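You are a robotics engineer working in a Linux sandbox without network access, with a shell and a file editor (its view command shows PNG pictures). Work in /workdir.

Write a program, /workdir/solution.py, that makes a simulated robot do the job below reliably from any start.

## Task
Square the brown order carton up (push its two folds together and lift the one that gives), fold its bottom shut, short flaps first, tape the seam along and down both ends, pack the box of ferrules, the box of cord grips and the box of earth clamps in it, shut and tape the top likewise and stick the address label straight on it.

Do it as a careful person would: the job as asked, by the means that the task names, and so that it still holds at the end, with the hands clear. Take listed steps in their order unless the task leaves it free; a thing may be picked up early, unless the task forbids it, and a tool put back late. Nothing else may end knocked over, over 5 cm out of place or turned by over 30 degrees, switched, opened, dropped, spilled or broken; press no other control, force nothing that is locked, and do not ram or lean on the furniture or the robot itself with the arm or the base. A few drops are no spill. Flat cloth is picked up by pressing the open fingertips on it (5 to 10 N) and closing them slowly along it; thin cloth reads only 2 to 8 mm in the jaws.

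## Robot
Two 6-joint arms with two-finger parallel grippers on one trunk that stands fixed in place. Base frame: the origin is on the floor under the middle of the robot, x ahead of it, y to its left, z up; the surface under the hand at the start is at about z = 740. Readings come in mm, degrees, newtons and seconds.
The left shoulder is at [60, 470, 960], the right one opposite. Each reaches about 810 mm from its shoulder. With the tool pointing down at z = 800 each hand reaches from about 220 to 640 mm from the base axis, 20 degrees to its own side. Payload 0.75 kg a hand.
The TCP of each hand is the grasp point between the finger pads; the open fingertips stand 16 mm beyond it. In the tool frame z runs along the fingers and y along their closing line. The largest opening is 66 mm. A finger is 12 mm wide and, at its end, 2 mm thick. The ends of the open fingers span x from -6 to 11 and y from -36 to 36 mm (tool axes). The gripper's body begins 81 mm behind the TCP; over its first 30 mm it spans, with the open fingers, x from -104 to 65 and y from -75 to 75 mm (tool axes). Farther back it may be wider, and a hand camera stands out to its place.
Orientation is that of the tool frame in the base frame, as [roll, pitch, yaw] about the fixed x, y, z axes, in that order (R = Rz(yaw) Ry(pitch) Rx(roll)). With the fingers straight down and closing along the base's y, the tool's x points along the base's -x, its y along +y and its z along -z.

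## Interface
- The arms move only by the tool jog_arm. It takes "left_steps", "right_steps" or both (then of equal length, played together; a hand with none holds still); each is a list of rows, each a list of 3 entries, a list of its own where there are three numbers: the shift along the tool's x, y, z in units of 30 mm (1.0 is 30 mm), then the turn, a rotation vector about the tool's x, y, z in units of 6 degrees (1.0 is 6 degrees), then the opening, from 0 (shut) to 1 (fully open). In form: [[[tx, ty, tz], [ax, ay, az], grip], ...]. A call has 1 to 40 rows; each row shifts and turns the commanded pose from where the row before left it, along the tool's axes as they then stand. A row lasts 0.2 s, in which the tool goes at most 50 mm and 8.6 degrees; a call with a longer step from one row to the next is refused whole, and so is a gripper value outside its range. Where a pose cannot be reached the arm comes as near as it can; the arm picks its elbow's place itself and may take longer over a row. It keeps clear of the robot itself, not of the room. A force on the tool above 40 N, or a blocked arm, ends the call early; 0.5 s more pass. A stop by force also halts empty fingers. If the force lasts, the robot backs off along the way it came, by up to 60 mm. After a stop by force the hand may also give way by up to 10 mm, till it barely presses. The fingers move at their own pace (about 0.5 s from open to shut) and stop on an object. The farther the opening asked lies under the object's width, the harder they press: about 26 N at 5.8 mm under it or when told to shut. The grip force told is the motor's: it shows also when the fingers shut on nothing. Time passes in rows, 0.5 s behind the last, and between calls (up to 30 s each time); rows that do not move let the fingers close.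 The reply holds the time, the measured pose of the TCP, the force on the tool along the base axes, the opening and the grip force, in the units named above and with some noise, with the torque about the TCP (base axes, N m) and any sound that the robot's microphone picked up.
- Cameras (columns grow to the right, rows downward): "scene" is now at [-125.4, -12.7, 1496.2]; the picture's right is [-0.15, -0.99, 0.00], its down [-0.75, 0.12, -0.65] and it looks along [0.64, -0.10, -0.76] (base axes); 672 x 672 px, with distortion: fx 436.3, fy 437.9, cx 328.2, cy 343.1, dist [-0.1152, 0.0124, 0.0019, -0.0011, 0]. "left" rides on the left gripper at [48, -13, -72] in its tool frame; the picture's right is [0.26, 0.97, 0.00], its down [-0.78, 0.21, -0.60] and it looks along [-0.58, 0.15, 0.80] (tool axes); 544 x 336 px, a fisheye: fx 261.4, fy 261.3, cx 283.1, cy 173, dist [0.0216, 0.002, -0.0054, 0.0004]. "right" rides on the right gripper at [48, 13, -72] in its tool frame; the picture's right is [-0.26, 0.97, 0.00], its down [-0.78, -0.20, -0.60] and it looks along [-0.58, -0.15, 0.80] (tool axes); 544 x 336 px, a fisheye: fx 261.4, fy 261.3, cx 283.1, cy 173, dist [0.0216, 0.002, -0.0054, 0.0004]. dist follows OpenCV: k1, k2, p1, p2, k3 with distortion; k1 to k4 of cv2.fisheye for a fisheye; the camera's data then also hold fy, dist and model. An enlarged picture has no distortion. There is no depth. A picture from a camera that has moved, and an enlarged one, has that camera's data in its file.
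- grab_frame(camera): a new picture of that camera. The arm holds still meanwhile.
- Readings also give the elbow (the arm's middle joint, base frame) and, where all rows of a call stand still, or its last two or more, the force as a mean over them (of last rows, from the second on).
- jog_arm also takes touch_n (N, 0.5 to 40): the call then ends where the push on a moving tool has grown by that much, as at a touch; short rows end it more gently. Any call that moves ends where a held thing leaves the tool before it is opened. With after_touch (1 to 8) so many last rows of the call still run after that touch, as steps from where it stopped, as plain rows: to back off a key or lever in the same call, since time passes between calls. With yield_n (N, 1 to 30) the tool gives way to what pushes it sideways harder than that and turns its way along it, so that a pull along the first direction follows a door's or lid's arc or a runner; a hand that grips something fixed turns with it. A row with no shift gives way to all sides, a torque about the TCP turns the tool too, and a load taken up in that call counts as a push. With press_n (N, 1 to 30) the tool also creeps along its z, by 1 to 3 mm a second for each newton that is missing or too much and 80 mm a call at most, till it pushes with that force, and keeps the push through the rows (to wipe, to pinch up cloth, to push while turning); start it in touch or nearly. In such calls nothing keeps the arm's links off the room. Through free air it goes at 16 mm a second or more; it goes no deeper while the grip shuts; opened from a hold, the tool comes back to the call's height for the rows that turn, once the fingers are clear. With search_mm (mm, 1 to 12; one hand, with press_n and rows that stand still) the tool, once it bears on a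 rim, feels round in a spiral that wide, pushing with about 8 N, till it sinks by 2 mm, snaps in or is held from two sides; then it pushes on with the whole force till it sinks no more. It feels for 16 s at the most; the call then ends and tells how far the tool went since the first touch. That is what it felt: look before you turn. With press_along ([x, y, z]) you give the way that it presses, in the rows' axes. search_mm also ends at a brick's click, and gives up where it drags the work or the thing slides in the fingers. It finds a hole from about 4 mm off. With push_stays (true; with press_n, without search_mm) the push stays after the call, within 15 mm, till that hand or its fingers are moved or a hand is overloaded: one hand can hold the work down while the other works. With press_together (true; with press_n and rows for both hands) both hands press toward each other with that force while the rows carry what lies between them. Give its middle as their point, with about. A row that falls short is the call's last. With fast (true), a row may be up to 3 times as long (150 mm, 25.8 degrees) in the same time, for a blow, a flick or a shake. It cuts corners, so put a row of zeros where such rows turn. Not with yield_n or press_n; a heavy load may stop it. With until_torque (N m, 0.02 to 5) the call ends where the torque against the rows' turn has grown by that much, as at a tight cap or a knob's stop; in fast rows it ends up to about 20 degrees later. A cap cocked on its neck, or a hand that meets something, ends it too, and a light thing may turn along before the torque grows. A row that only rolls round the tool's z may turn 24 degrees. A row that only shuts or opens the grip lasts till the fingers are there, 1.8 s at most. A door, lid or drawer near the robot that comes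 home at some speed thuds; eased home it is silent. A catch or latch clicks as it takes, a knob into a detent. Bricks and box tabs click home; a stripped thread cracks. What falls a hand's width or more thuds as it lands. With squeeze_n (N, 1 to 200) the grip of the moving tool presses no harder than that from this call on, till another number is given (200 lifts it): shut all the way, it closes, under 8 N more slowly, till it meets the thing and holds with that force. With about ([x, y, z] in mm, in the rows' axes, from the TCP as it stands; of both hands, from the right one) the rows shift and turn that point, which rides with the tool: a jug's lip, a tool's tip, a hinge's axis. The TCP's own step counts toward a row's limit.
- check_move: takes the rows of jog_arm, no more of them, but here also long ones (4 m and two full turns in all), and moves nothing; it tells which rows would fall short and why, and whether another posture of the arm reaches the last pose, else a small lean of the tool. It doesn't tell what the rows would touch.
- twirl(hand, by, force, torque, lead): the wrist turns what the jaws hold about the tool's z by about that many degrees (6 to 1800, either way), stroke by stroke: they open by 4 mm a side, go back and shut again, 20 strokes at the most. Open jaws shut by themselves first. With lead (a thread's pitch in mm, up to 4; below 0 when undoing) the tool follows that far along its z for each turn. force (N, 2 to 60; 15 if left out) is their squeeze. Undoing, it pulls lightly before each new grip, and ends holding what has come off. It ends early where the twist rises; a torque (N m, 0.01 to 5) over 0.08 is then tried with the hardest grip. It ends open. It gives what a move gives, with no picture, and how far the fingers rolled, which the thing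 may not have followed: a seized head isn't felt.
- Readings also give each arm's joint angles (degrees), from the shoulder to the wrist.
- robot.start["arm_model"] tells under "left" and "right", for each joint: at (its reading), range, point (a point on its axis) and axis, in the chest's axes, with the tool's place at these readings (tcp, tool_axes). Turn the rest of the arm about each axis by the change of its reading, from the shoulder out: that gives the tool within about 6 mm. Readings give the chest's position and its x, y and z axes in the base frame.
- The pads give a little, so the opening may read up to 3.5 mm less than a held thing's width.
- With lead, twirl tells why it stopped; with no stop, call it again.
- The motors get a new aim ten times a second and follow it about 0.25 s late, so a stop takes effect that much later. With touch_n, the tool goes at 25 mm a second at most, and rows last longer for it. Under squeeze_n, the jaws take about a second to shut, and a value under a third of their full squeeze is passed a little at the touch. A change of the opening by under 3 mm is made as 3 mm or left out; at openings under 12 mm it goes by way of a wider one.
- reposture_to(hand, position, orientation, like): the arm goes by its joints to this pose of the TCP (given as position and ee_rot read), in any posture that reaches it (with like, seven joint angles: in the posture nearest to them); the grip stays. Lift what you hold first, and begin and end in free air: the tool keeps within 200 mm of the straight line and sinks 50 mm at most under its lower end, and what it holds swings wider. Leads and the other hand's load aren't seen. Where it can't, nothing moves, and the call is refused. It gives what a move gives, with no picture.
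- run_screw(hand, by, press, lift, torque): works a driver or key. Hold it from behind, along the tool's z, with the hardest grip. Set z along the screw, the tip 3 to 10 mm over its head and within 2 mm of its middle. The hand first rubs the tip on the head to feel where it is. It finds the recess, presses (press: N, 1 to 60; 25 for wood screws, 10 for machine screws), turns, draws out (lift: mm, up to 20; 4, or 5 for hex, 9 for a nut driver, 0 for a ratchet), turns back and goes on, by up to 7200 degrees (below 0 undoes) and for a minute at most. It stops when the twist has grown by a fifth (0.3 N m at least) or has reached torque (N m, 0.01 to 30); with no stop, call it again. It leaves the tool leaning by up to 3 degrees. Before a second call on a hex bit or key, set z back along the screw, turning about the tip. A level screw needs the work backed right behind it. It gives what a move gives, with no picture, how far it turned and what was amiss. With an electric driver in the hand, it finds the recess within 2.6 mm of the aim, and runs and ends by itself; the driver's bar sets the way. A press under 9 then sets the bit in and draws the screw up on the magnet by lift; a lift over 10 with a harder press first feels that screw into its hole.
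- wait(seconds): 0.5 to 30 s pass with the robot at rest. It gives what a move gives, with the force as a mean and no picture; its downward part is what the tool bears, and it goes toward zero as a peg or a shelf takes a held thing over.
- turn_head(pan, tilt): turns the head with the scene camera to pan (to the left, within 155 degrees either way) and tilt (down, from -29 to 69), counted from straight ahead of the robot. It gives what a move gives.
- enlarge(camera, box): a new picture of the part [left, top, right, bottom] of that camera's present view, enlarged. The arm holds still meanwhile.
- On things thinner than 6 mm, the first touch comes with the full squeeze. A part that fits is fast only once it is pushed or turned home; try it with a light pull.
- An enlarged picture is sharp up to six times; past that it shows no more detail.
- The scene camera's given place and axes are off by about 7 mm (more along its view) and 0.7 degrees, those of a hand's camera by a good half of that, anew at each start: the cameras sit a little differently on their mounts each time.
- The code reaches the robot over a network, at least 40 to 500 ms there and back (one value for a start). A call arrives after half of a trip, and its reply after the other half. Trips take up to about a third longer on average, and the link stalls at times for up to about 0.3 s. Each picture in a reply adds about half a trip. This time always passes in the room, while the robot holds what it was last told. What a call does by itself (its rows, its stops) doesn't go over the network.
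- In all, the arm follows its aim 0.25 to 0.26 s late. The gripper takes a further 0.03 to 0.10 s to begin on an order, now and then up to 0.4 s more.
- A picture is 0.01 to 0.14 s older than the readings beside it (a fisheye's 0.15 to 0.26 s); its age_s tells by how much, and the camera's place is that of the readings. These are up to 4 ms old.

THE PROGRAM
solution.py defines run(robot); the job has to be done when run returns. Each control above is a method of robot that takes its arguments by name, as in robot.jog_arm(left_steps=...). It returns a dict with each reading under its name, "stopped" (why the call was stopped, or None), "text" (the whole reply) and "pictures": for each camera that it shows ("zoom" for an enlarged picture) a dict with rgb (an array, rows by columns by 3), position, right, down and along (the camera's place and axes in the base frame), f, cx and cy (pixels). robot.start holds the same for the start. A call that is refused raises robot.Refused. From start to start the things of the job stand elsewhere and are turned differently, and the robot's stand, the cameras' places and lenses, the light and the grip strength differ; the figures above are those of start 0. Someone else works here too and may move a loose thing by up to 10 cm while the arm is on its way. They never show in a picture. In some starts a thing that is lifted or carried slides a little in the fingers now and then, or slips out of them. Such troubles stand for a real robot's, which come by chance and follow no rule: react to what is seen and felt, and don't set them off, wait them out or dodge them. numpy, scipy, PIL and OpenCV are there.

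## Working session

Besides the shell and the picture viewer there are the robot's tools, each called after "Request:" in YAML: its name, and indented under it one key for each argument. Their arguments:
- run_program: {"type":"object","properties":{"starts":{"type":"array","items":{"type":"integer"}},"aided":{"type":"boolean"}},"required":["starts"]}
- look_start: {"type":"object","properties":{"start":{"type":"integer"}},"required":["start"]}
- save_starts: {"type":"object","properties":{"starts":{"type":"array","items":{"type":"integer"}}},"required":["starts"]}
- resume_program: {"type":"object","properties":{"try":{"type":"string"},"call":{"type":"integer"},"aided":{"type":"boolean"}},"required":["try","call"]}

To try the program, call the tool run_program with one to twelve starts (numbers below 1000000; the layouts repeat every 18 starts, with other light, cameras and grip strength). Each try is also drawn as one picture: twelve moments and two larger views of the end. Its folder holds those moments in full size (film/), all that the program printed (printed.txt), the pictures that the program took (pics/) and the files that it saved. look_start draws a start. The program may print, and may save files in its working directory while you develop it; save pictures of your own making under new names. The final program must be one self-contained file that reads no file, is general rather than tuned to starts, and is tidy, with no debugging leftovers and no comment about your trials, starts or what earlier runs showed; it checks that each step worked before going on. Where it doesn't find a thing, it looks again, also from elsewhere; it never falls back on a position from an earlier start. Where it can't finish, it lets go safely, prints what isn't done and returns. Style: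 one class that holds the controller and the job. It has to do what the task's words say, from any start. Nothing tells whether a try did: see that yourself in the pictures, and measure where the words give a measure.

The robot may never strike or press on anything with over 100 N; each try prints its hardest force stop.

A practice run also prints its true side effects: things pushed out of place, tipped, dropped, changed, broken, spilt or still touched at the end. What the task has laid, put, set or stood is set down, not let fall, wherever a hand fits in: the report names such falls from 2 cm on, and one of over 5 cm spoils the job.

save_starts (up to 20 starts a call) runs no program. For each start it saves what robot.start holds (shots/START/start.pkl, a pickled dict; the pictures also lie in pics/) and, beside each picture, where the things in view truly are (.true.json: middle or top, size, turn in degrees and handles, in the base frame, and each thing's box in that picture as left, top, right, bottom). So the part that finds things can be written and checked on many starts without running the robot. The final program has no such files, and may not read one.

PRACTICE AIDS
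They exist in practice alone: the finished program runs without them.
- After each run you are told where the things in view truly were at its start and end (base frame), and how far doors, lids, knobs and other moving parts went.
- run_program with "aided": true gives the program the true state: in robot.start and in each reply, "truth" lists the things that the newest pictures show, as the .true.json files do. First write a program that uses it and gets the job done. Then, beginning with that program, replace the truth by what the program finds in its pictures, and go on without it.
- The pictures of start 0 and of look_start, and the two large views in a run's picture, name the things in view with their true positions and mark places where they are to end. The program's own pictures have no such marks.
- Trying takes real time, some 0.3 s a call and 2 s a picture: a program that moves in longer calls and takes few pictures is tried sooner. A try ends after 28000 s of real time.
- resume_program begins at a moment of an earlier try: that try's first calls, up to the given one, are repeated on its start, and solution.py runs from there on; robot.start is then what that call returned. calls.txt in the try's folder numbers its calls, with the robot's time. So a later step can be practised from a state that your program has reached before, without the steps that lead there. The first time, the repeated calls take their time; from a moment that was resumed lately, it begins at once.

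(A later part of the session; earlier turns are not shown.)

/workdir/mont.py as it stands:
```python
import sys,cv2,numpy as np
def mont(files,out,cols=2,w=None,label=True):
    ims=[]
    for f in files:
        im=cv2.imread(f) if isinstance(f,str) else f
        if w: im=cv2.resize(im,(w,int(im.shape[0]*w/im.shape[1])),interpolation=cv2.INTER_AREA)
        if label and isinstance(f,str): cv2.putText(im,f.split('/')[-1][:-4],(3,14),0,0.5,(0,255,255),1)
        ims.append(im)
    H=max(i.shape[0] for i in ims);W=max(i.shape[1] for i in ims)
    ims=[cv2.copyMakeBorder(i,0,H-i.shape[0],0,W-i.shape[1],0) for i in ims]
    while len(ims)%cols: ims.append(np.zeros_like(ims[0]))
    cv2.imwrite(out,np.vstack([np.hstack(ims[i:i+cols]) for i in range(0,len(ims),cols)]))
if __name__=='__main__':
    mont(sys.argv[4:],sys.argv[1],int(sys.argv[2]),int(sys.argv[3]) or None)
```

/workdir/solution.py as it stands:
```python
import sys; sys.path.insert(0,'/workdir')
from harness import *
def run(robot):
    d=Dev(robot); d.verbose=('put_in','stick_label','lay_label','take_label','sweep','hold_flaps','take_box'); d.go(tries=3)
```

```bash
cd /workdir; cat src/i_turn.py src/j_pack.py src/k_label.py src/z_run.py
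```

```text
    # ------------------------------------------------------------------ turning and shifting the carton

    def squeeze_poses(self, spot, yaw, tipped, gap, squeeze=0):
        """The shut fingertips of both hands on the long walls, either side of a spot."""
        lean = 5 if self.carton['lie'] == 'upright' else 0
        left, axle = heading(yaw + 90), heading(yaw + 94)
        return {hand: (spot + side * (73.5 + gap) * left,
                       spin((tipped + 5) * axle) @ frame(-side * cosd(lean) * axle - sind(lean) * Z, -Z), 0,
                       squeeze * (0.15 * Z - side * left)) for hand, side in SIDE.items()}

    def carry(self, back, height, *way):
        """Squeezes the long walls between both hands' fingertips and takes them through (place, yaw, tipped forward)."""
        def spot(carton):
            return level(carton['centre'] - back * heading(carton['yaw']), TABLE + height)

        poses = self.squeeze_poses
        carton = self.approach(self.locate, lambda carton: {
            hand: (*pose[:3], True) for hand, pose in poses(spot(carton) + 10 * Z, carton['yaw'], 0, 30).items()}, self.carton)
        self.move(10, **poses(spot(carton), carton['yaw'], 0, 10))
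        self.settle(*SIDE)
        self.move(4, rest=2, **poses(spot(carton), carton['yaw'], 0, -1.5, 6))
        self.move(7, 4, rest=2, **{hand: [poses(*point, -1.5, 6)[hand] for point in way] for hand in SIDE})
        end, yaw, tipped = way[-1]
        self.move(6, **poses(end + 2 * Z, yaw, tipped, 12))
        self.move(15, **poses(end + 60 * Z, yaw, 0.9 * tipped, 30))
        self.park()

    def shift(self, site, yaw, within):
        """Slides the standing carton to a site, unless it is there."""
        for _ in range(3):
            carton = self.locate()
            if norm(carton['centre'] - site) < within and abs(carton['yaw'] - yaw) < within / 4:
                return
            height = {'legs': 125, 'upright': 105}[carton['lie']]
            self.carry(0, height, (level(site, TABLE + height), yaw, 0))
            self.carton = dict(self.carton, centre=site, yaw=yaw)
        raise RuntimeError('the carton is not where the work needs it')

    def swivel(self, facing, turn):
        """Turns the carton clockwise with a fingertip of each hand, on the wall that faces some way and the opposite one."""
        def poses(carton, turned, gap, up=0):
            normal = facing + wrap(carton['yaw'] - facing, 90) - turned
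            half, aside = (103.5, 44) if abs(wrap(carton['yaw'] - facing, 180)) < 45 else (73.5, 62)
            spot = (half + gap) * heading(normal) + aside * heading(normal - 90)
            middle = level(carton['centre'], self.lid()[0][2] - 19 + up)
            return {'left': (middle + spot, frame(cosd(14) * heading(-72 + turned / 12) - sind(14) * Z, -Z), 0),
                    'right': (middle - spot, frame(sind(16) * heading(normal) - cosd(16) * Z, -X), 0)}

        carton = self.approach(self.locate, lambda carton: {
            hand: (*pose, hand == 'left') for hand, pose in poses(carton, 0, 24, 50).items()}, self.carton)
        way = [poses(carton, 0, 20), *[poses(carton, turned, 3) for turned in np.linspace(0, turn, 10)],
               poses(carton, turn, 22), poses(carton, turn, 30, 60)]
        self.move(8, **{hand: [both[hand] for both in way] for hand in SIDE})
        self.park()
        self.locate({'yaw': carton['yaw'] - turn}, {'yaw': carton['yaw'] - turn / 2}, {})

    def turn_round(self):
        """Brings the far end of the shut carton to the front."""
        site = self.taping_site()
        if self.locate()['yaw'] > -40 and self.carton['centre'][1] > self.tray_edge() - 138:
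            self.shift(vec(site[0], self.tray_edge() - 150, 0), TAPING_YAW, 12)
        for _ in range(4):
            facing = 160 + wrap(self.carton['yaw'] - 160, 90)
            self.swivel(facing, min(facing - 90 - TAPING_YAW, self.carton['yaw'] + 180 - TAPING_YAW))
            if self.carton['yaw'] < TAPING_YAW - 160:
                self.note_carton(dict(self.carton, yaw=self.carton['yaw'] + 180))
                return
        raise RuntimeError('the carton does not turn round')

    def turning_site(self):
        """A place and a heading at which both hands can turn the carton over, clear of the other things."""
        def room(site, yaw):
            ahead, least = heading(yaw), np.inf
            for along, height, tipped, gap in ((16, 114, 90, 12), (16, 114, 90, -6), (35, 255, 90, -6), (35, 216, 81, 30),
                                               (-20, 122, 0, -6), (-20, 132, 0, 30)):
                for hand, pose in self.squeeze_poses(level(site + along * ahead, TABLE + height), yaw, tipped, gap).items():
                    q = inverse(hand, *pose[:2], True)
                    if q is None or q[2] < 15:
                        return -np.inf
                    least = min(least, self.gap(self.body(hand, q, 0), ('carton',)))
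            return least

        best = vec(max(335, self.near + 95), self.tray_edge() - 192, 0)
        choices = [(best + vec(x, y, 0), yaw) for y in range(0, 57, 8) for x in (0, -12, 12, 24, 36) for yaw in (0, -3, -6, -9)]
        return max(choices, key=lambda choice: min(room(*choice), 5))

    def quarter_turn(self, height, lifted, landed, end, yaw):
        middle = level((self.carton['centre'] - 55 * heading(yaw) + end) / 2, TABLE + lifted - 30)
        self.carry(55, height, (middle, (self.carton['yaw'] + yaw) / 2, 40), (level(end, TABLE + lifted), yaw, 90),
                   (level(end, TABLE + landed), yaw, 90))

    def turn_over(self):
        self.locate()
        site, yaw = self.turning_site()
        if self.carton['lie'] == 'legs':
            end = site + 35 * heading(yaw)
            self.quarter_turn(125.5, 255, 156, end, yaw)
            self.locate({'lie': 'side', 'flaps': [0] * 4, 'angle': 180 - self.carton['angle'], 'centre': end, 'yaw': yaw}, {})
        if self.carton['lie'] == 'side':
            self.quarter_turn(122, 230, 114, site + 16 * heading(yaw), yaw)
            self.locate({'lie': 'upright', 'centre': site, 'yaw': yaw}, {})
        if self.carton['lie'] != 'upright':
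            raise RuntimeError('the carton is not upright')

    # ------------------------------------------------------------------ packing

    def see_box(self, name):
        """A box where it was last seen, or else anywhere round about."""
        best = None
        known = self.boxes.get(name)
        searches = [(known['centre'], known['yaw'], 15, 8)] if known else []
        searches += [(self.tray['centre'], self.tray['yaw'] + 90, 115, 16), ((known or self.tray)['centre'], 0, 190, 88)]
        for centre, yaw, reach, swing in searches:
            box = self.find_box(self.look(level(centre, 780), 100 + reach), name, vec(*centre[:2], yaw), reach, swing)
            best = box if best is None or box['quality'] > best['quality'] else best
            if best['quality'] > 0.55:
                break
        if best['quality'] < (0.55 if self.abroad() else 0.35):
            raise RuntimeError(f'the box of {name} is not to be seen')
        return self.note_box(name, best)

    def note_box(self, name, box):
        self.boxes[name] = box
        self.obstacles[name] = (box['centre'], box['yaw'], BOXES[name][0] / 2, BOXES[name][1] / 2)
        return box

    def box_grasp(self, name, box, end, lean, skew, back=0):
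        """Fingertips near one end of a box, with the hand leaning toward its other end."""
        toward = end * heading(box['yaw'] + skew)
        axes = frame(-cosd(lean) * Z - sind(lean) * toward, toward)
        tip = box['centre'] - (BOXES[name][0] / 2 - 28) * end * heading(box['yaw']) - 16 * Z
        return tip - back * axes[:, 2], axes, 66

    def packing_way(self, hand, name, carton):
        """Poses down to where a box is let go and up again, with the cameras threaded in between the flaps.

        The outer boxes go in with the hand rolled, and each shoves those before it up to the near end.
        """
        def pose(along, across, z, lean):
            return (level(carton['centre'] - along * ahead - across * side, z),
                    spin(roll * left) @ frame(-cosd(lean) * Z - sind(lean) * side, side))

        def shaft(along):
            return [pose(share * along, *rest) for share, *rest in (
                (0.8, middle, 985, 28), (0.8, middle + 3, 925, 22), (0.9, 29, 870, 16), (0.95, 29, 838, 17), (1, 29, 806, 25))]

        down, shove, end, roll = {'ferrules': (38, 40, 40, 14), 'cord grips': (-21, 20, 13, 0),
                                  'earth clamps': (-39, -26, -41, -14)}[name]
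        ahead = heading(carton['yaw'])
        left = np.cross(Z, ahead)
        side, middle = SIDE[hand] * left, BOXES[name][0] / 2 - 28
        return shaft(down) + [pose(shove, 29, 804, 25), pose(end, 29, 804, 25), pose(end, 29, 783, 28)], shaft(end)[::-1]

    def plan_pick(self, hand, name, box, skews=(0,), spare=0):
        """How a hand can take a box, even if that were somewhat farther off, or None."""
        box = dict(box, centre=box['centre'] + spare * heading(-55 * SIDE[hand]))
        return self.best_posture(hand, ((choice, [self.box_grasp(name, box, *choice, back) for back in (0, 70)])
                                        for skew in skews for choice in itertools.product((1, -1), (34, 40, 46), (skew,))),
                                 ignore=(name,))

    def reaches_carton(self, hand, carton, margin=0):
        carton = dict(carton, centre=carton['centre'] + margin * heading(-60 * SIDE[hand]))
        return all(inverse(hand, *pose) is not None for name in BOXES for pose in self.packing_way(hand, name, carton)[0])

    def take_box(self, hand, name, skews=(0,)):
        def plan(box):
            choice[:] = self.plan_pick(hand, name, box, skews) or ()
            if not choice:
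                raise RuntimeError(f'the box of {name} is out of reach')
            return {hand: self.box_grasp(name, box, *choice, 70)}

        choice = []
        box = self.approach(lambda: self.see_box(name), plan)
        tip, axes, _ = self.box_grasp(name, box, *choice)
        self.move(12, **{hand: (tip - 26 * axes[:, 2], axes)})
        self.settle(hand)
        self.move(8, **{hand: (tip, axes)})
        self.grip(hand, 0, 4)
        if abs(self.width(hand) + 2 - BOXES[name][1]) > 7 + abs(choice[2]) / 3:
            self.grip(hand, 66)
            self.move(15, **{hand: (tip - 70 * axes[:, 2], axes)})
            raise RuntimeError(f'the box of {name} was missed')
        self.holding[hand] = (name, tip, axes)
        del self.obstacles[name]
        corners = block_faces(box['centre'], box['yaw'], BOXES[name])
        self.carried[hand] = (np.vstack([corners[:, 0], corners.sum(1)]) - tip) @ axes
        self.move(12, **{hand: (tip + 70 * Z, axes)})

    def set_box_down(self, hand, tip, axes):
        self.travel(**{hand: (tip + 70 * Z, axes, 0)})
        self.move(8, rest=2, **{hand: (tip, axes)})
        self.grip(hand, 66)
        self.empty(hand)
        self.move(15, **{hand: (tip - 70 * axes[:, 2], axes)})

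    def put_in(self, hand, name):
        way, back = self.packing_way(hand, name, self.carton)
        self.travel(0.8, **{hand: (*way[0], 0)})
        self.settle(hand)
        for count, pose in enumerate(way[1:], 1):
            if self.width(hand) < 20:
                self.move(12, **{hand: way[count - 1::-1]})
                self.empty(hand)
                raise RuntimeError(f'the box of {name} has slipped out')
            self.move(10 if count < 3 else 6, **{hand: pose})
            if self.miss(hand)[2] > (10 if count < 5 else 22):
                self.move(12, **{hand: way[count - 1::-1]})
                raise RuntimeError(f'the box of {name} does not go in')
        self.grip(hand, min(66, BOXES[name][1] + 7), 4)
        self.empty(hand)
        self.packed.append(name)
        self.move(10, **{hand: back})

    def pack(self, name):
        if name in self.packed:
            return
        self.locate()
        beside_tray = dict(self.carton, yaw=0, centre=vec(self.carton['centre'][0], min(-40, self.tray_edge() - 86), 0))
        hand = 'left' if self.reaches_carton('left', beside_tray, 10) else 'right'
        if hand == 'right' and not self.plan_pick(hand, name, self.see_box(name), spare=5):
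            self.take_box('left', name, (0, 12, -12, 24, -24))
            self.hand_over(name)
        if hand == 'left' and not self.reaches_carton(hand, self.carton, 3):
            self.shift(beside_tray['centre'], 0, 12)
        self.take_box(hand, name)
        self.put_in(hand, name)
        self.park()

    def hand_over(self, name):
        """Sets a box down from the left hand on a free spot of the table or the tray where the right hand reaches it."""
        _, tip, axes = self.holding['left']
        box, size = self.boxes[name], BOXES[name]
        footprint = lattice(np.linspace(-0.5, 0.5, 7), (-0.5, 0, 0.5), (-1,)) * size
        spots = lattice(np.arange(self.near + 70, 560, 12), np.arange(-150, 151, 12), (TABLE + size[2],))
        for spot, turn in itertools.product(sorted(spots, key=lambda spot: norm(spot[:2] - (self.near + 120, 0))),
                                            (0, 15, -15, 30, -30, 45, -45, 60, -60, 90, -90)):
            base = spot + footprint @ spin(Z * (box['yaw'] + turn)).T
            on_tray = np.all(abs((base - self.tray['centre']) @ spin(Z * self.tray['yaw']))[:, :2] < (132, 58))
            if self.gap(base, ('tray',) * int(on_tray)) < 14:
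                continue
            moved = dict(box, centre=spot + 4 * on_tray * Z, yaw=box['yaw'] + turn)
            pose = moved['centre'] + spin(Z * turn) @ (tip - box['centre']), spin(Z * turn) @ axes
            poses = [(pose[0] + shift, pose[1], 66) for shift in (25 * Z, 70 * Z - 10 * Y, -70 * pose[1][:, 2])]
            if self.best_posture('left', [(pose, poses)]) and self.plan_pick('right', name, moved, spare=12):
                self.set_box_down('left', *pose)
                self.note_box(name, moved)
                self.park()
                return
        raise RuntimeError(f'there is no room to hand the box of {name} over')

    # ------------------------------------------------------------------ the label

    def see_label(self):
        for radius in (150, 280):
            label = self.find_label([self.look(self.label['centre'], radius)])
            if label:
                self.label = label
                self.mark_obstacles()
                return label
        raise RuntimeError('the label is not to be seen')

    def see_over_lid(self, up):
        """The label where it is on the lid or at a height above it, or None."""
        top, _, _ = self.lid()
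        grid = top + up * Z + lattice(np.arange(-110, 110), np.arange(-90, 110), (0,)).reshape(220, 200, 3)
        white = self.colours(self.plan_view([self.look(top, 170)], grid))['white']
        for patch in self.blobs(white, grid, 2500, bridge=7):
            middle, yaw, length, width = self.rectangle(patch)
            if 70 < length < 115 and 50 < width < 80:
                return {'centre': middle, 'yaw': yaw}
        return None

    def label_grasp(self, label, turn, tilt, back=0, up=0):
        """The left fingertips on the near left corner of a label, one above it and one below."""
        along = heading(label['yaw'] + turn)
        tip = label['centre'] - 36 * heading(label['yaw']) + 16 * heading(label['yaw'] + 90) - back * along + up * Z
        return tip, frame(cosd(tilt) * along - sind(tilt) * Z, np.cross(Z, along))

    def take_label(self, spot):
        """Peels the label off its feeder, and returns how the hand is turned against it."""
        def clear(label, turn, tilt, ways, ignore):
            return self.best_posture('left', [(turn, [(*self.label_grasp(label, turn, tilt, *way), 24) for way in ways])], ignore)

        def plan(label):
            grasp[:] = next(((turn, tilt) for tilt in (25, 32) for turn in (-35, -45, -25, -55, -15, -65, -5)
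                             if clear(label, turn, tilt, ((0, 0), (50, 10)), ('feeder',))
                             and clear(spot, turn, 14, ((0, 7), (0, 80), (30, 10)), ('carton',))), ())
            if not grasp:
                raise RuntimeError('the label is out of reach')
            return {'left': (*self.label_grasp(label, *grasp, 50, 10), 24)}

        grasp = []
        label = self.approach(self.see_label, plan)
        tip, axes = self.label_grasp(label, *grasp)
        self.move(8, left=(tip, axes))
        self.grip('left', 0, 4)
        self.holding['left'] = ('label', tip, axes)
        self.move(10, left=[(tip + up * Z - back * heading(label['yaw']), axes) for back, up in ((10, 15), (60, 60), (70, 130))])
        self.carried['left'] = (lattice((-14, 86), (-48, 16), (0, -45)) @ spin(label['yaw'] * Z).T) @ axes
        return grasp[0]

    def dab_pose(self, spot, along, across, up):
        """The right hand's open fingertips over a label, 56 apart along it."""
        left = heading(spot['yaw'] + 90)
        return (spot['centre'] + along * heading(spot['yaw']) + across * left + up * Z,
                frame(-cosd(15) * Z + sind(15) * left, -left), 54)

    def lay_label(self, spot):
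        """Lays the label down with the left hand, and pins it with the right one while the left lets go."""
        turn = self.take_label(spot)
        self.travel(left=(*self.label_grasp(spot, turn, 14, up=80), 0))
        self.move(6, rest=2, left=self.label_grasp(spot, turn, 14, up=55))
        self.settle('left')
        if not self.see_over_lid(48):
            self.empty('left')
            raise RuntimeError('the label was missed')
        self.move(5, rest=2, left=self.label_grasp(spot, turn, 14, up=7))
        self.travel(right=(*self.dab_pose(spot, 26, -6, 50)[:2], 30))
        self.settle('right')
        self.move(8, right=self.dab_pose(spot, 26, -6, 9)[:2])
        self.move(3, rest=2, right=(*self.dab_pose(spot, 26, -6, 1)[:2], 30, -4 * Z))
        self.grip('left', 12)
        self.empty('left')
        self.move(6, left=[self.label_grasp(spot, turn, 14, back, up) for back, up in ((30, 10), (40, 65))])
        self.move(8, right=self.dab_pose(spot, 26, -6, 50)[:2])
        self.park()

    def stick_label(self):
        self.locate()
        top, _, left = self.lid()
        label = self.see_over_lid(0)
        if not label:
            self.lay_label({'centre': top + 33 * left, 'yaw': self.carton['yaw']})
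            label = self.see_over_lid(0)
        if not label:
            raise RuntimeError('the label is not on the carton')
        self.travel(right=self.dab_pose(label, 13, 0, 45))
        self.settle('right')
        for along, across in itertools.product((13, -13), (0, -21, 21)):
            over = self.dab_pose(label, along, across, 12)
            self.move(8, right=over)
            self.move(4, rest=2, right=(*self.dab_pose(label, along, across, 1), -4.5 * Z))
            self.move(6, rest=0, right=over)
        self.move(12, right=self.dab_pose(label, -13, 21, 60))
        self.park()
        self.locate()
        label = self.see_over_lid(0)
        if not label or abs(wrap(label['yaw'] - self.carton['yaw'], 180)) > 8:
            raise RuntimeError('the label is not straight on the carton')

    # ------------------------------------------------------------------ the job

    def empty(self, hand):
        self.holding[hand] = None
        self.carried[hand], self.lever[hand], self.load[hand] = np.zeros((0, 3)), np.zeros(3), (np.zeros(3), 0)

    def let_go(self):
        """Backs both hands off, puts down what they hold and parks them."""
        for hand in SIDE:
            tip, axes = self.pose(hand)
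            opening = 0 if self.holding[hand] else min(66, self.width(hand) + 12)
            ways = [(tip + back * axes[:, 2] + up * Z, axes, opening) for back, up in ((-40, 70), (-50, 20), (0, 50))]
            for attempt in [functools.partial(self.move, **{hand: way}) for way in ways if tip[2] < 1000]:
                if self.attempt(attempt):
                    break
        for hand, held in self.holding.items():
            if held:
                self.attempt(self.put_gun_back if held == 'gun' else functools.partial(self.set_box_down, hand, *held[1:]))
        for hand in SIDE:
            self.attempt(functools.partial(self.park, hand))

    def attempt(self, action):
        try:
            action()
        except (RuntimeError, self.robot.Refused) as trouble:
            print(trouble)
            return False
        return True

    def close_top(self):
        self.shift(self.taping_site(), TAPING_YAW, 24)
        self.fold_flaps()

    def steps(self):
        def taping(face):
            return [(f'taping one end of its {face}', functools.partial(self.tape, True)), ('turning it round', self.turn_round),
                    (f'taping the other end of its {face}', functools.partial(self.tape, False))]

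        return [('finding the things', self.survey), ('squaring the carton up', self.square),
                ('standing it bottom up', self.stand), ('folding its bottom', self.fold_flaps), *taping('bottom'),
                ('turning it over', self.turn_over),
                *[(f'packing the {name}', functools.partial(self.pack, name)) for name in BOXES],
                ('folding its top', self.close_top), *taping('top'), ('sticking the label on', self.stick_label)]

    def work(self):
        steps = self.steps()
        for done, (_, step) in enumerate(steps):
            for _ in range(3):
                if self.attempt(step):
                    break
                self.let_go()
            else:
                print('Not done: ' + ', '.join(name for name, _ in steps[done:]))
                return
        print('The carton is packed, taped and labelled.')


def run(robot):
    Packer(robot).work()
```

```bash
cd /workdir; cat harness.py; cat lg; cat build.sh
```

```text
import sys, os, pickle, time, traceback, glob
import numpy as np, cv2
import job
from job import *
np.set_printoptions(precision=1, suppress=True, linewidth=220, legacy='1.25')
class Spy:
    def __init__(s,robot,d): s.r=robot; s.d=d; s.start=robot.start; s.Refused=robot.Refused
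    def __getattr__(s,n):
        f=getattr(s.r,n)
        def g(**k):
            d=s.d; d.calls+=1
            try: r=f(**k)
            except s.r.Refused as e: print('   ! refused',n,str(e)[:160]); raise
            if r.get('pictures') and 'truth' in r:
                t=r['truth']; d.truth={x['name']:x for x in (t['things'] if isinstance(t,dict) else t)}
            extra=[l for l in r['text'].split('\n') if l.startswith(('stopped','heard','right hand out','left hand out')) or 'reach' in l]
            if extra and not all(l.startswith('heard') and set(re.findall(r'\w+',l))<={'heard','rip','snap'} for l in extra): print(f'   ! #{d.calls}',' | '.join(extra).split('; the commanded')[0].replace('the force on the tool changed by as much as was asked','touch')[:170]+(' '+extra[-1] if len(extra)>1 and extra[-1].startswith('heard') else ''))
            return r
        return g
class Dev(Packer):
    def __init__(s,robot):
        s.calls=0; s.truth={}; s.stage=0
        super().__init__(Spy(robot,s))
        if s.now['clock']>0:
            k=s.key(); f=min(glob.glob('/workdir/ck/*.pkl'),key=lambda f:sum(abs(float(a)-float(b)) for a,b in zip(f[12:-4].split('_'),k.split('_'))))
            now=s.now; s.__dict__.update(pickle.load(open(f,'rb'))); s.now=now; print('resumed',f[12:],k,'stage',s.stage)
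    def key(s): return '%.1f_%.0f_%.0f_%.0f'%(s.now['clock'],*s.now['left_position'][:2],s.now['right_position'][0])
    def keep(s,name=''):
        s.now=s.robot.wait(seconds=.5)
        d={k:v for k,v in s.__dict__.items() if k not in('robot','now','view','last')}
        if 'overview' in d: d['overview']=dict(d['overview'],rgb=np.zeros(d['overview']['rgb'].shape[:2],bool))
        pickle.dump(d,open(f'/workdir/ck/{s.key()}.pkl','wb')); print(f'== {name} done: call {s.calls} t={s.now["clock"]:.0f}',flush=True)
    def tell(s,h):
        p,R=s.pose(h); c,Rc=s.target(h)
        print(f"   #{s.calls} {h[0].upper()}",p,'err',p-c,turn_of(R@Rc.T),'w',s.width(h),s.now[h+'_gripper_force'],'q',s.joints(h).round().astype(int))
    verbose=()
    def play(s,paths,**o):
        r=super().play(paths,**o); st=[f for f in traceback.extract_stack() if f.filename.endswith(('job.py','solution.py'))]
        w=[f for f in st if f.name in s.verbose]
        if w: print(f'   #{s.calls} {w[-1].name[:8]}:{w[-1].lineno}',' '.join(f"{h[0].upper()} {s.pose(h)[0]} m{s.miss(h)} w{s.width(h):.0f} F{np.round(s.now[h+'_contact_force']).astype(int)}" for h in paths))
        return r
    def true_carton(s):
        T={k.replace('brown order carton','').strip():v for k,v in s.truth.items() if k.startswith('brown order carton')}
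        o=''; c=T.get(''); th=T['left wall']['now'] if 'left wall' in T else 180-T['back wall']['now'] if 'back wall' in T else None
        if c:
            f=vec(*c['centre']); lie=s.carton['lie']; t=th or s.carton['angle']
            if c['tilt']<45: y=c['yaw']+90; C=f+70*cosd(t)*heading(c['yaw'])
            elif lie=='side': y=np.nan; C=f-72*Y
            else:
                y=wrap(c['yaw'],180); C=f-72*np.cross(Z,heading(y))+70*cosd(t)*heading(c['yaw'])
            o=f"err {(s.carton['centre']-C)[:2]} {s.carton['yaw']-y:.1f} z{f[2]:.0f} tilt {c['tilt']}"
        return o+f' th {th} '+' '.join(f"{k[0]}{k.split()[1][0].upper()}{v['now']:.0f}" for k,v in sorted(T.items()) if 'flap' in k and abs(v['now'])>3)
    def fit_carton(s,view,guess,reach,swing,loose):
        k,q=super().fit_carton(view,guess,reach,swing,loose); old=getattr(s,'carton',None); s.carton=k
        print(f"   #{s.calls} {k['lie']}",k['centre'][:2],f"yaw {k['yaw']:.1f} ang {k['angle']:.0f}",np.round(k['flaps']).astype(int),f'q{q:.2f} f{s.parts[1]:.2f} |',s.true_carton()); s.carton=old
        s.draw(view,outline(carton_faces(k),view['position'])[0]); return k,q
    def draw(s,view,pts,name=''):
        im=np.clip(view['rgb'][...,::-1],0,255).astype(np.uint8).copy()
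        for u in project(view,pts): cv2.circle(im,tuple(int(x) for x in np.round(u)),1,(255,0,0),-1)
        cv2.imwrite(f'fit{s.calls:04d}{name}.jpg',im)
    def calibrate(s,views,flat):
        pickle.dump([dict(v,rgb=np.clip(v['rgb'],0,255).astype(np.uint8)) for v in views],open('views.pkl','wb'))
        r=super().calibrate(views,flat); print('   cal',r,s.scene_error,s.offset['left'],s.offset['right']); return r
    def survey(s):
        super().survey(); print('   gun',s.gun['centre'][:2],round(s.gun['yaw']),'tray',s.tray['centre'][:2],round(s.tray['yaw']),'label',s.label['centre'][:2],round(s.label['yaw']),'near/far',s.near,s.far,'cloth' in s.obstacles)
    def thing(s,k): return next((v for n,v in s.truth.items() if k in n),None)
    def true_hold(s):
        g=s.thing('tape gun')
        if not g: return ''
        import dev
        tip,ax=s.pose('right'); c,G=dev.gunpose([g],ax@s.hold[1].T); z=G.T@ax
        return f"true tip {G.T@(tip-c)} lean {np.degrees(np.arctan2(z[0,2],-z[2,2])):.1f} roller err {c+G@ROLLER-tip-ax@s.lever['right']}"
    def see_hold(s):
        try: super().see_hold()
        finally:
            tip,ax=s.pose('right'); print(f'   #{s.calls} hold',s.hold[0],round(np.degrees(np.arcsin(s.hold[1][0,2])),1),'w',s.width('right'),s.parts,s.true_hold())
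            pickle.dump((dict(s.last,rgb=np.clip(s.last['rgb'],0,255).astype(np.uint8)),tip,ax,s.true_hold()),open(f'hold{s.calls}.pkl','wb'))
            s.draw(s.last,tip+(np.vstack(GUN_PARTS)-s.hold[0])@s.hold[1]@ax.T)
    def look(s,*a): s.last=super().look(*a); return s.last
    spy=False
    def roll(s,*p,**k):
        try: r=super().roll(*p,**k); return r
        finally:
            if s.spy:
                s.look(s.lid()[0],230); t=s.thing('tape gun'); print('      ',s.true_carton()[:30],'w',s.width('right'),s.true_hold())
            if any(p[-1][1]) or s.spy: print(f'   #{s.calls} roll',np.r_[p[-1][0][[0,2]],p[-1][1][0],-p[-1][1][2]],'miss',s.miss('right')@carton_axes(s.carton)+p[-1][0][1]*Y,'w',s.width('right'),re.findall('heard: (.*)',s.now['text']))
    def see_tape(s,reach):
        r=super().see_tape(reach); print('   tape',r); return r
    def find_box(s,view,name,*a,**k):
        b=super().find_box(view,name,*a,**k); t=s.thing('box of '+name)
        print(f"   #{s.calls} {name} q{b['quality']:.2f}",b['centre'][:2],t and ((b['centre']-t['centre'])[:2],round(wrap(b['yaw']-t['yaw'],180))))
        if b['quality']<.5: s.draw(view,outline(block_faces(b['centre'],b['yaw'],BOXES[name])[:1],view['position'],4)[0])
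        return b
    def put_in(s,h,name):
        w=s.width(h); super().put_in(h,name); s.park(); s.look(level(s.carton['centre'],820),180); t=s.thing('box of '+name)
        print('   in',h,w,t and ((t['centre']-level(s.carton['centre'],740))@spin(Z*s.carton['yaw']),t['yaw'],t['tilt']))
    def see_over_lid(s,up):
        r=super().see_over_lid(up); t=s.thing('address label'); top,a,l=s.lid()
        print(f'   #{s.calls} label up {up}',r and ((r['centre']-top)@np.c_[a,l],round(wrap(r['yaw']-s.carton['yaw'],180),1)),'true',t and ((t['centre']-top)@np.c_[a,l,Z],round(wrap(t['yaw']+90-s.carton['yaw'],180),1),t['tilt'])); return r
    def attempt(s,f):
        try: f(); return True
        except (RuntimeError,s.robot.Refused) as e:
            tb=[x for x in traceback.extract_tb(e.__traceback__) if x.filename.endswith('job.py')]
            print(f'FAILED #{s.calls}',e,[(x.name,x.lineno) for x in tb][-4:]); return False
    def go(s,*a,**k):
        out=sys.stdout; sys.stdout=open('log.txt','w',buffering=1); t=time.time()
        try: s.go2(*a,**k)
        except Exception: print('FAILED crash',traceback.format_exc()[-600:])
        finally: sys.stdout.close(); sys.stdout=out
        print('stage',s.stage,'real %.0f'%(time.time()-t)); print(''.join([l[:110].rstrip()+'\n' for l in open('log.txt') if l.startswith('FAILED')][-3:]))
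    def go2(s,upto=99,tries=2,stages=None):
        if 'gun' in s.obstacles: del s.obstacles['gun']; s.mark_obstacles(); s.trim={h:np.zeros(6) for h in SIDE}
        for i,(name,f) in enumerate((stages or s.steps())[:upto+1]):
            if i<s.stage: continue
            for k in range(tries):
                if s.attempt(f): break
                [s.tell(h) for h in SIDE]; s.let_go()
            else: return False
            s.stage=i+1; s.keep(name)
        return True
#!/bin/sh
# lg RUN_START from-pattern [n]
awk -v p="$2" '$0~p{f=1} f' runs/$1/log.txt | sed 's/  */ /g; s/ z866 tilt 90//; s/ z79[78] tilt 90//' | cut -c1-${4:-170} | head -${3:-30}
#!/bin/sh
cd /workdir; cat src/[a-z]_*.py > job.py
```

```bash
cd /workdir; ls runs/097_start18 | grep -v '^fit\|^hold'; ls runs/097_start18/film; for s in 18 19 21 23 29 30 8; do echo "--- $s"; grep -c . runs/097_start$s/log.txt; grep '^==\|FAILED\| ! ' runs/097_start$s/log.txt | sed 's/ done: call//' | cut -c1-140 | tr '\n' ';'; echo; done
```

```text
calls.txt
film
film.png
log.txt
pics
printed.txt
solution.py
views.pkl
00_0s.png
01_39s.png
02_96s.png
03_147s.png
04_241s.png
05_338s.png
06_526s.png
07_726s.png
08_900s.png
09_1054s.png
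10_1295s.png
11_1509s.png
--- 18
305
== finding the things 66 t=119;== squaring the carton up 103 t=200;== standing it bottom up 117 t=236;   ! #132 stopped in row 9 (right hand): the held thing left the tool;== folding its bottom 169 t=359;== taping one end of its bottom 219 t=471;== turning it round 257 t=553;== taping the other end of its bottom 322 t=699;== turning it over 362 t=787;== packing the ferrules 388 t=831;== packing the cord grips 412 t=874;== packing the earth clamps 439 t=922;== folding its top 503 t=1080;== taping one end of its top 554 t=1191;== turning it round 593 t=1277;== taping the other end of its top 659 t=1424;== sticking the label on 707 t=1509;
--- 19
302
== finding the things 66 t=127;== squaring the carton up 102 t=210;== standing it bottom up 117 t=248;   ! #148 stopped in row 9 (right hand): the held thing left the tool;== folding its bottom 166 t=373;== taping one end of its bottom 221 t=494;== turning it round 242 t=548;== taping the other end of its bottom 296 t=670;== turning it over 329 t=750;== packing the ferrules 371 t=832;== packing the cord grips 395 t=878;== packing the earth clamps 423 t=929;== folding its top 486 t=1092;== taping one end of its top 541 t=1211;== turning it round 563 t=1268;== taping the other end of its top 616 t=1392;== sticking the label on 669 t=1499;
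--- 21
315
== finding the things 124 t=260;== squaring the carton up 161 t=352;== standing it bottom up 174 t=390;   ! #196 stopped in row 9 (right hand): the held thing left the tool;   ! #225 stopped in row 5 (right hand): the held thing left the tool;   ! #226 stopped in row 5 (right hand): the held thing left the tool;== folding its bottom 242 t=577;== taping one end of its bottom 297 t=708;== turning it round 317 t=766;== taping the other end of its bottom 390 t=933;== turning it over 429 t=1030;== packing the ferrules 467 t=1112;== packing the cord grips 489 t=1159;== packing the earth clamps 512 t=1208;== folding its top 577 t=1387;== taping one end of its top 631 t=1512;== turning it round 653 t=1572;== taping the other end of its top 708 t=1701;== sticking the label on 762 t=1806;
--- 23
319
== finding the things 66 t=129;== squaring the carton up 99 t=211;== standing it bottom up 113 t=248;   ! #128 stopped in row 9 (right hand): the held thing left the tool;   ! #129 stopped in row 1 (right hand): the held thing left the tool;   ! #148 stopped in row 10 (right hand): the held thing left the tool;== folding its bottom 168 t=380;== taping one end of its bottom 249 t=562;== turning it round 269 t=615;== taping the other end of its bottom 324 t=742;== turning it over 360 t=827;== packing the ferrules 403 t=906;== packing the cord grips 427 t=953;== packing the earth clamps 450 t=999;== folding its top 511 t=1162;== taping one end of its top 566 t=1285;== turning it round 589 t=1342;== taping the other end of its top 647 t=1474;== sticking the label on 700 t=1573;
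--- 29
310
== finding the things 66 t=128;== squaring the carton up 115 t=235;== standing it bottom up 129 t=271;   ! #159 stopped in row 10 (right hand): the held thing left the tool;== folding its bottom 178 t=397;== taping one end of its bottom 233 t=516;== turning it round 254 t=570;== taping the other end of its bottom 307 t=690;== turning it over 341 t=773;== packing the ferrules 367 t=835;== packing the cord grips 391 t=883;== packing the earth clamps 417 t=936;== folding its top 477 t=1096;== taping one end of its top 533 t=1215;   ! #538 left hand out of reach, approached as far as the arm can: row 9 (row 9: the arm would meet the robot's body; short by 5.0 mm and 0;FAILED #538 a hand was stopped [('turn_round', 1454), ('swivel', 1443), ('move', 406)];== turning it round 565 t=1297;== taping the other end of its top 621 t=1422;== sticking the label on 671 t=1515;
--- 30
342
== finding the things 66 t=134;== squaring the carton up 99 t=219;== standing it bottom up 112 t=257;   ! #128 stopped in row 10 (right hand): the held thing left the tool;   ! #149 stopped in row 9 (right hand): the held thing left the tool;== folding its bottom 169 t=395;   ! #214 heard: thud;== taping one end of its bottom 224 t=524;== turning it round 263 t=614;== taping the other end of its bottom 313 t=740;== turning it over 350 t=833;== packing the ferrules 374 t=881;== packing the cord grips 400 t=933;== packing the earth clamps 446 t=1032;FAILED #448 the carton is not to be seen as expected [('close_top', 1771), ('shift', 1421), ('locate', 913)];== folding its top 531 t=1251;== taping one end of its top 586 t=1378;== turning it round 624 t=1468;== taping the other end of its top 697 t=1647;== sticking the label on 747 t=1749;
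--- 8
327
== finding the things 66 t=123;== squaring the carton up 102 t=210;== standing it bottom up 116 t=247;   ! #129 stopped in row 10 (right hand): the held thing left the tool;== folding its bottom 165 t=370;== taping one end of its bottom 220 t=487;== turning it round 240 t=540;== taping the other end of its bottom 296 t=665;== turning it over 339 t=757;== packing the ferrules 379 t=839;== packing the cord grips 401 t=882;== packing the earth clamps 428 t=931;== folding its top 503 t=1108;== taping one end of its top 555 t=1220;== turning it round 577 t=1278;== taping the other end of its top 635 t=1405;FAILED #686 the carton is not to be seen as expected [('stick_label', 1736), ('locate', 913)];FAILED #688 the carton is not to be seen as expected [('stick_label', 1719), ('locate', 913)];FAILED #690 the carton is not to be seen as expected [('stick_label', 1719), ('locate', 913)];
```

View /workdir/runs/097_start18/film.png

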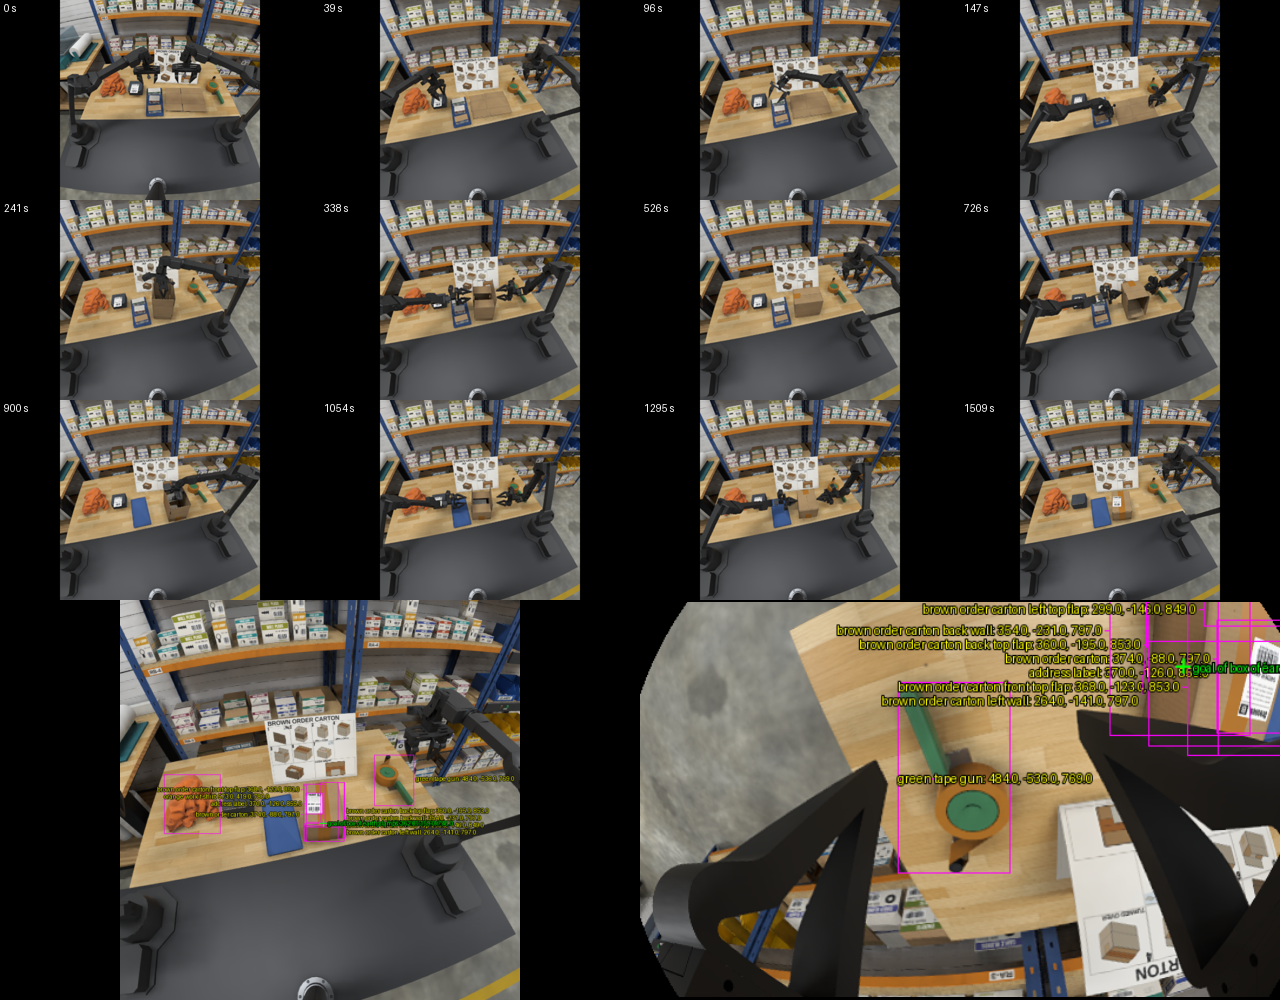

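```bash
cd /workdir; L=""; for s in 18 19 21 23 29 30 8; do f=$(ls runs/097_start$s/pics/*zoom*.png | tail -1); L="$L $f"; done; echo $L; python3 mont.py v/m.png 4 480 $L
```

```text
runs/097_start18/pics/766_zoom.png runs/097_start19/pics/727_zoom.png runs/097_start21/pics/825_zoom.png runs/097_start23/pics/761_zoom.png runs/097_start29/pics/730_zoom.png runs/097_start30/pics/808_zoom.png runs/097_start8/pics/750_zoom.png
```

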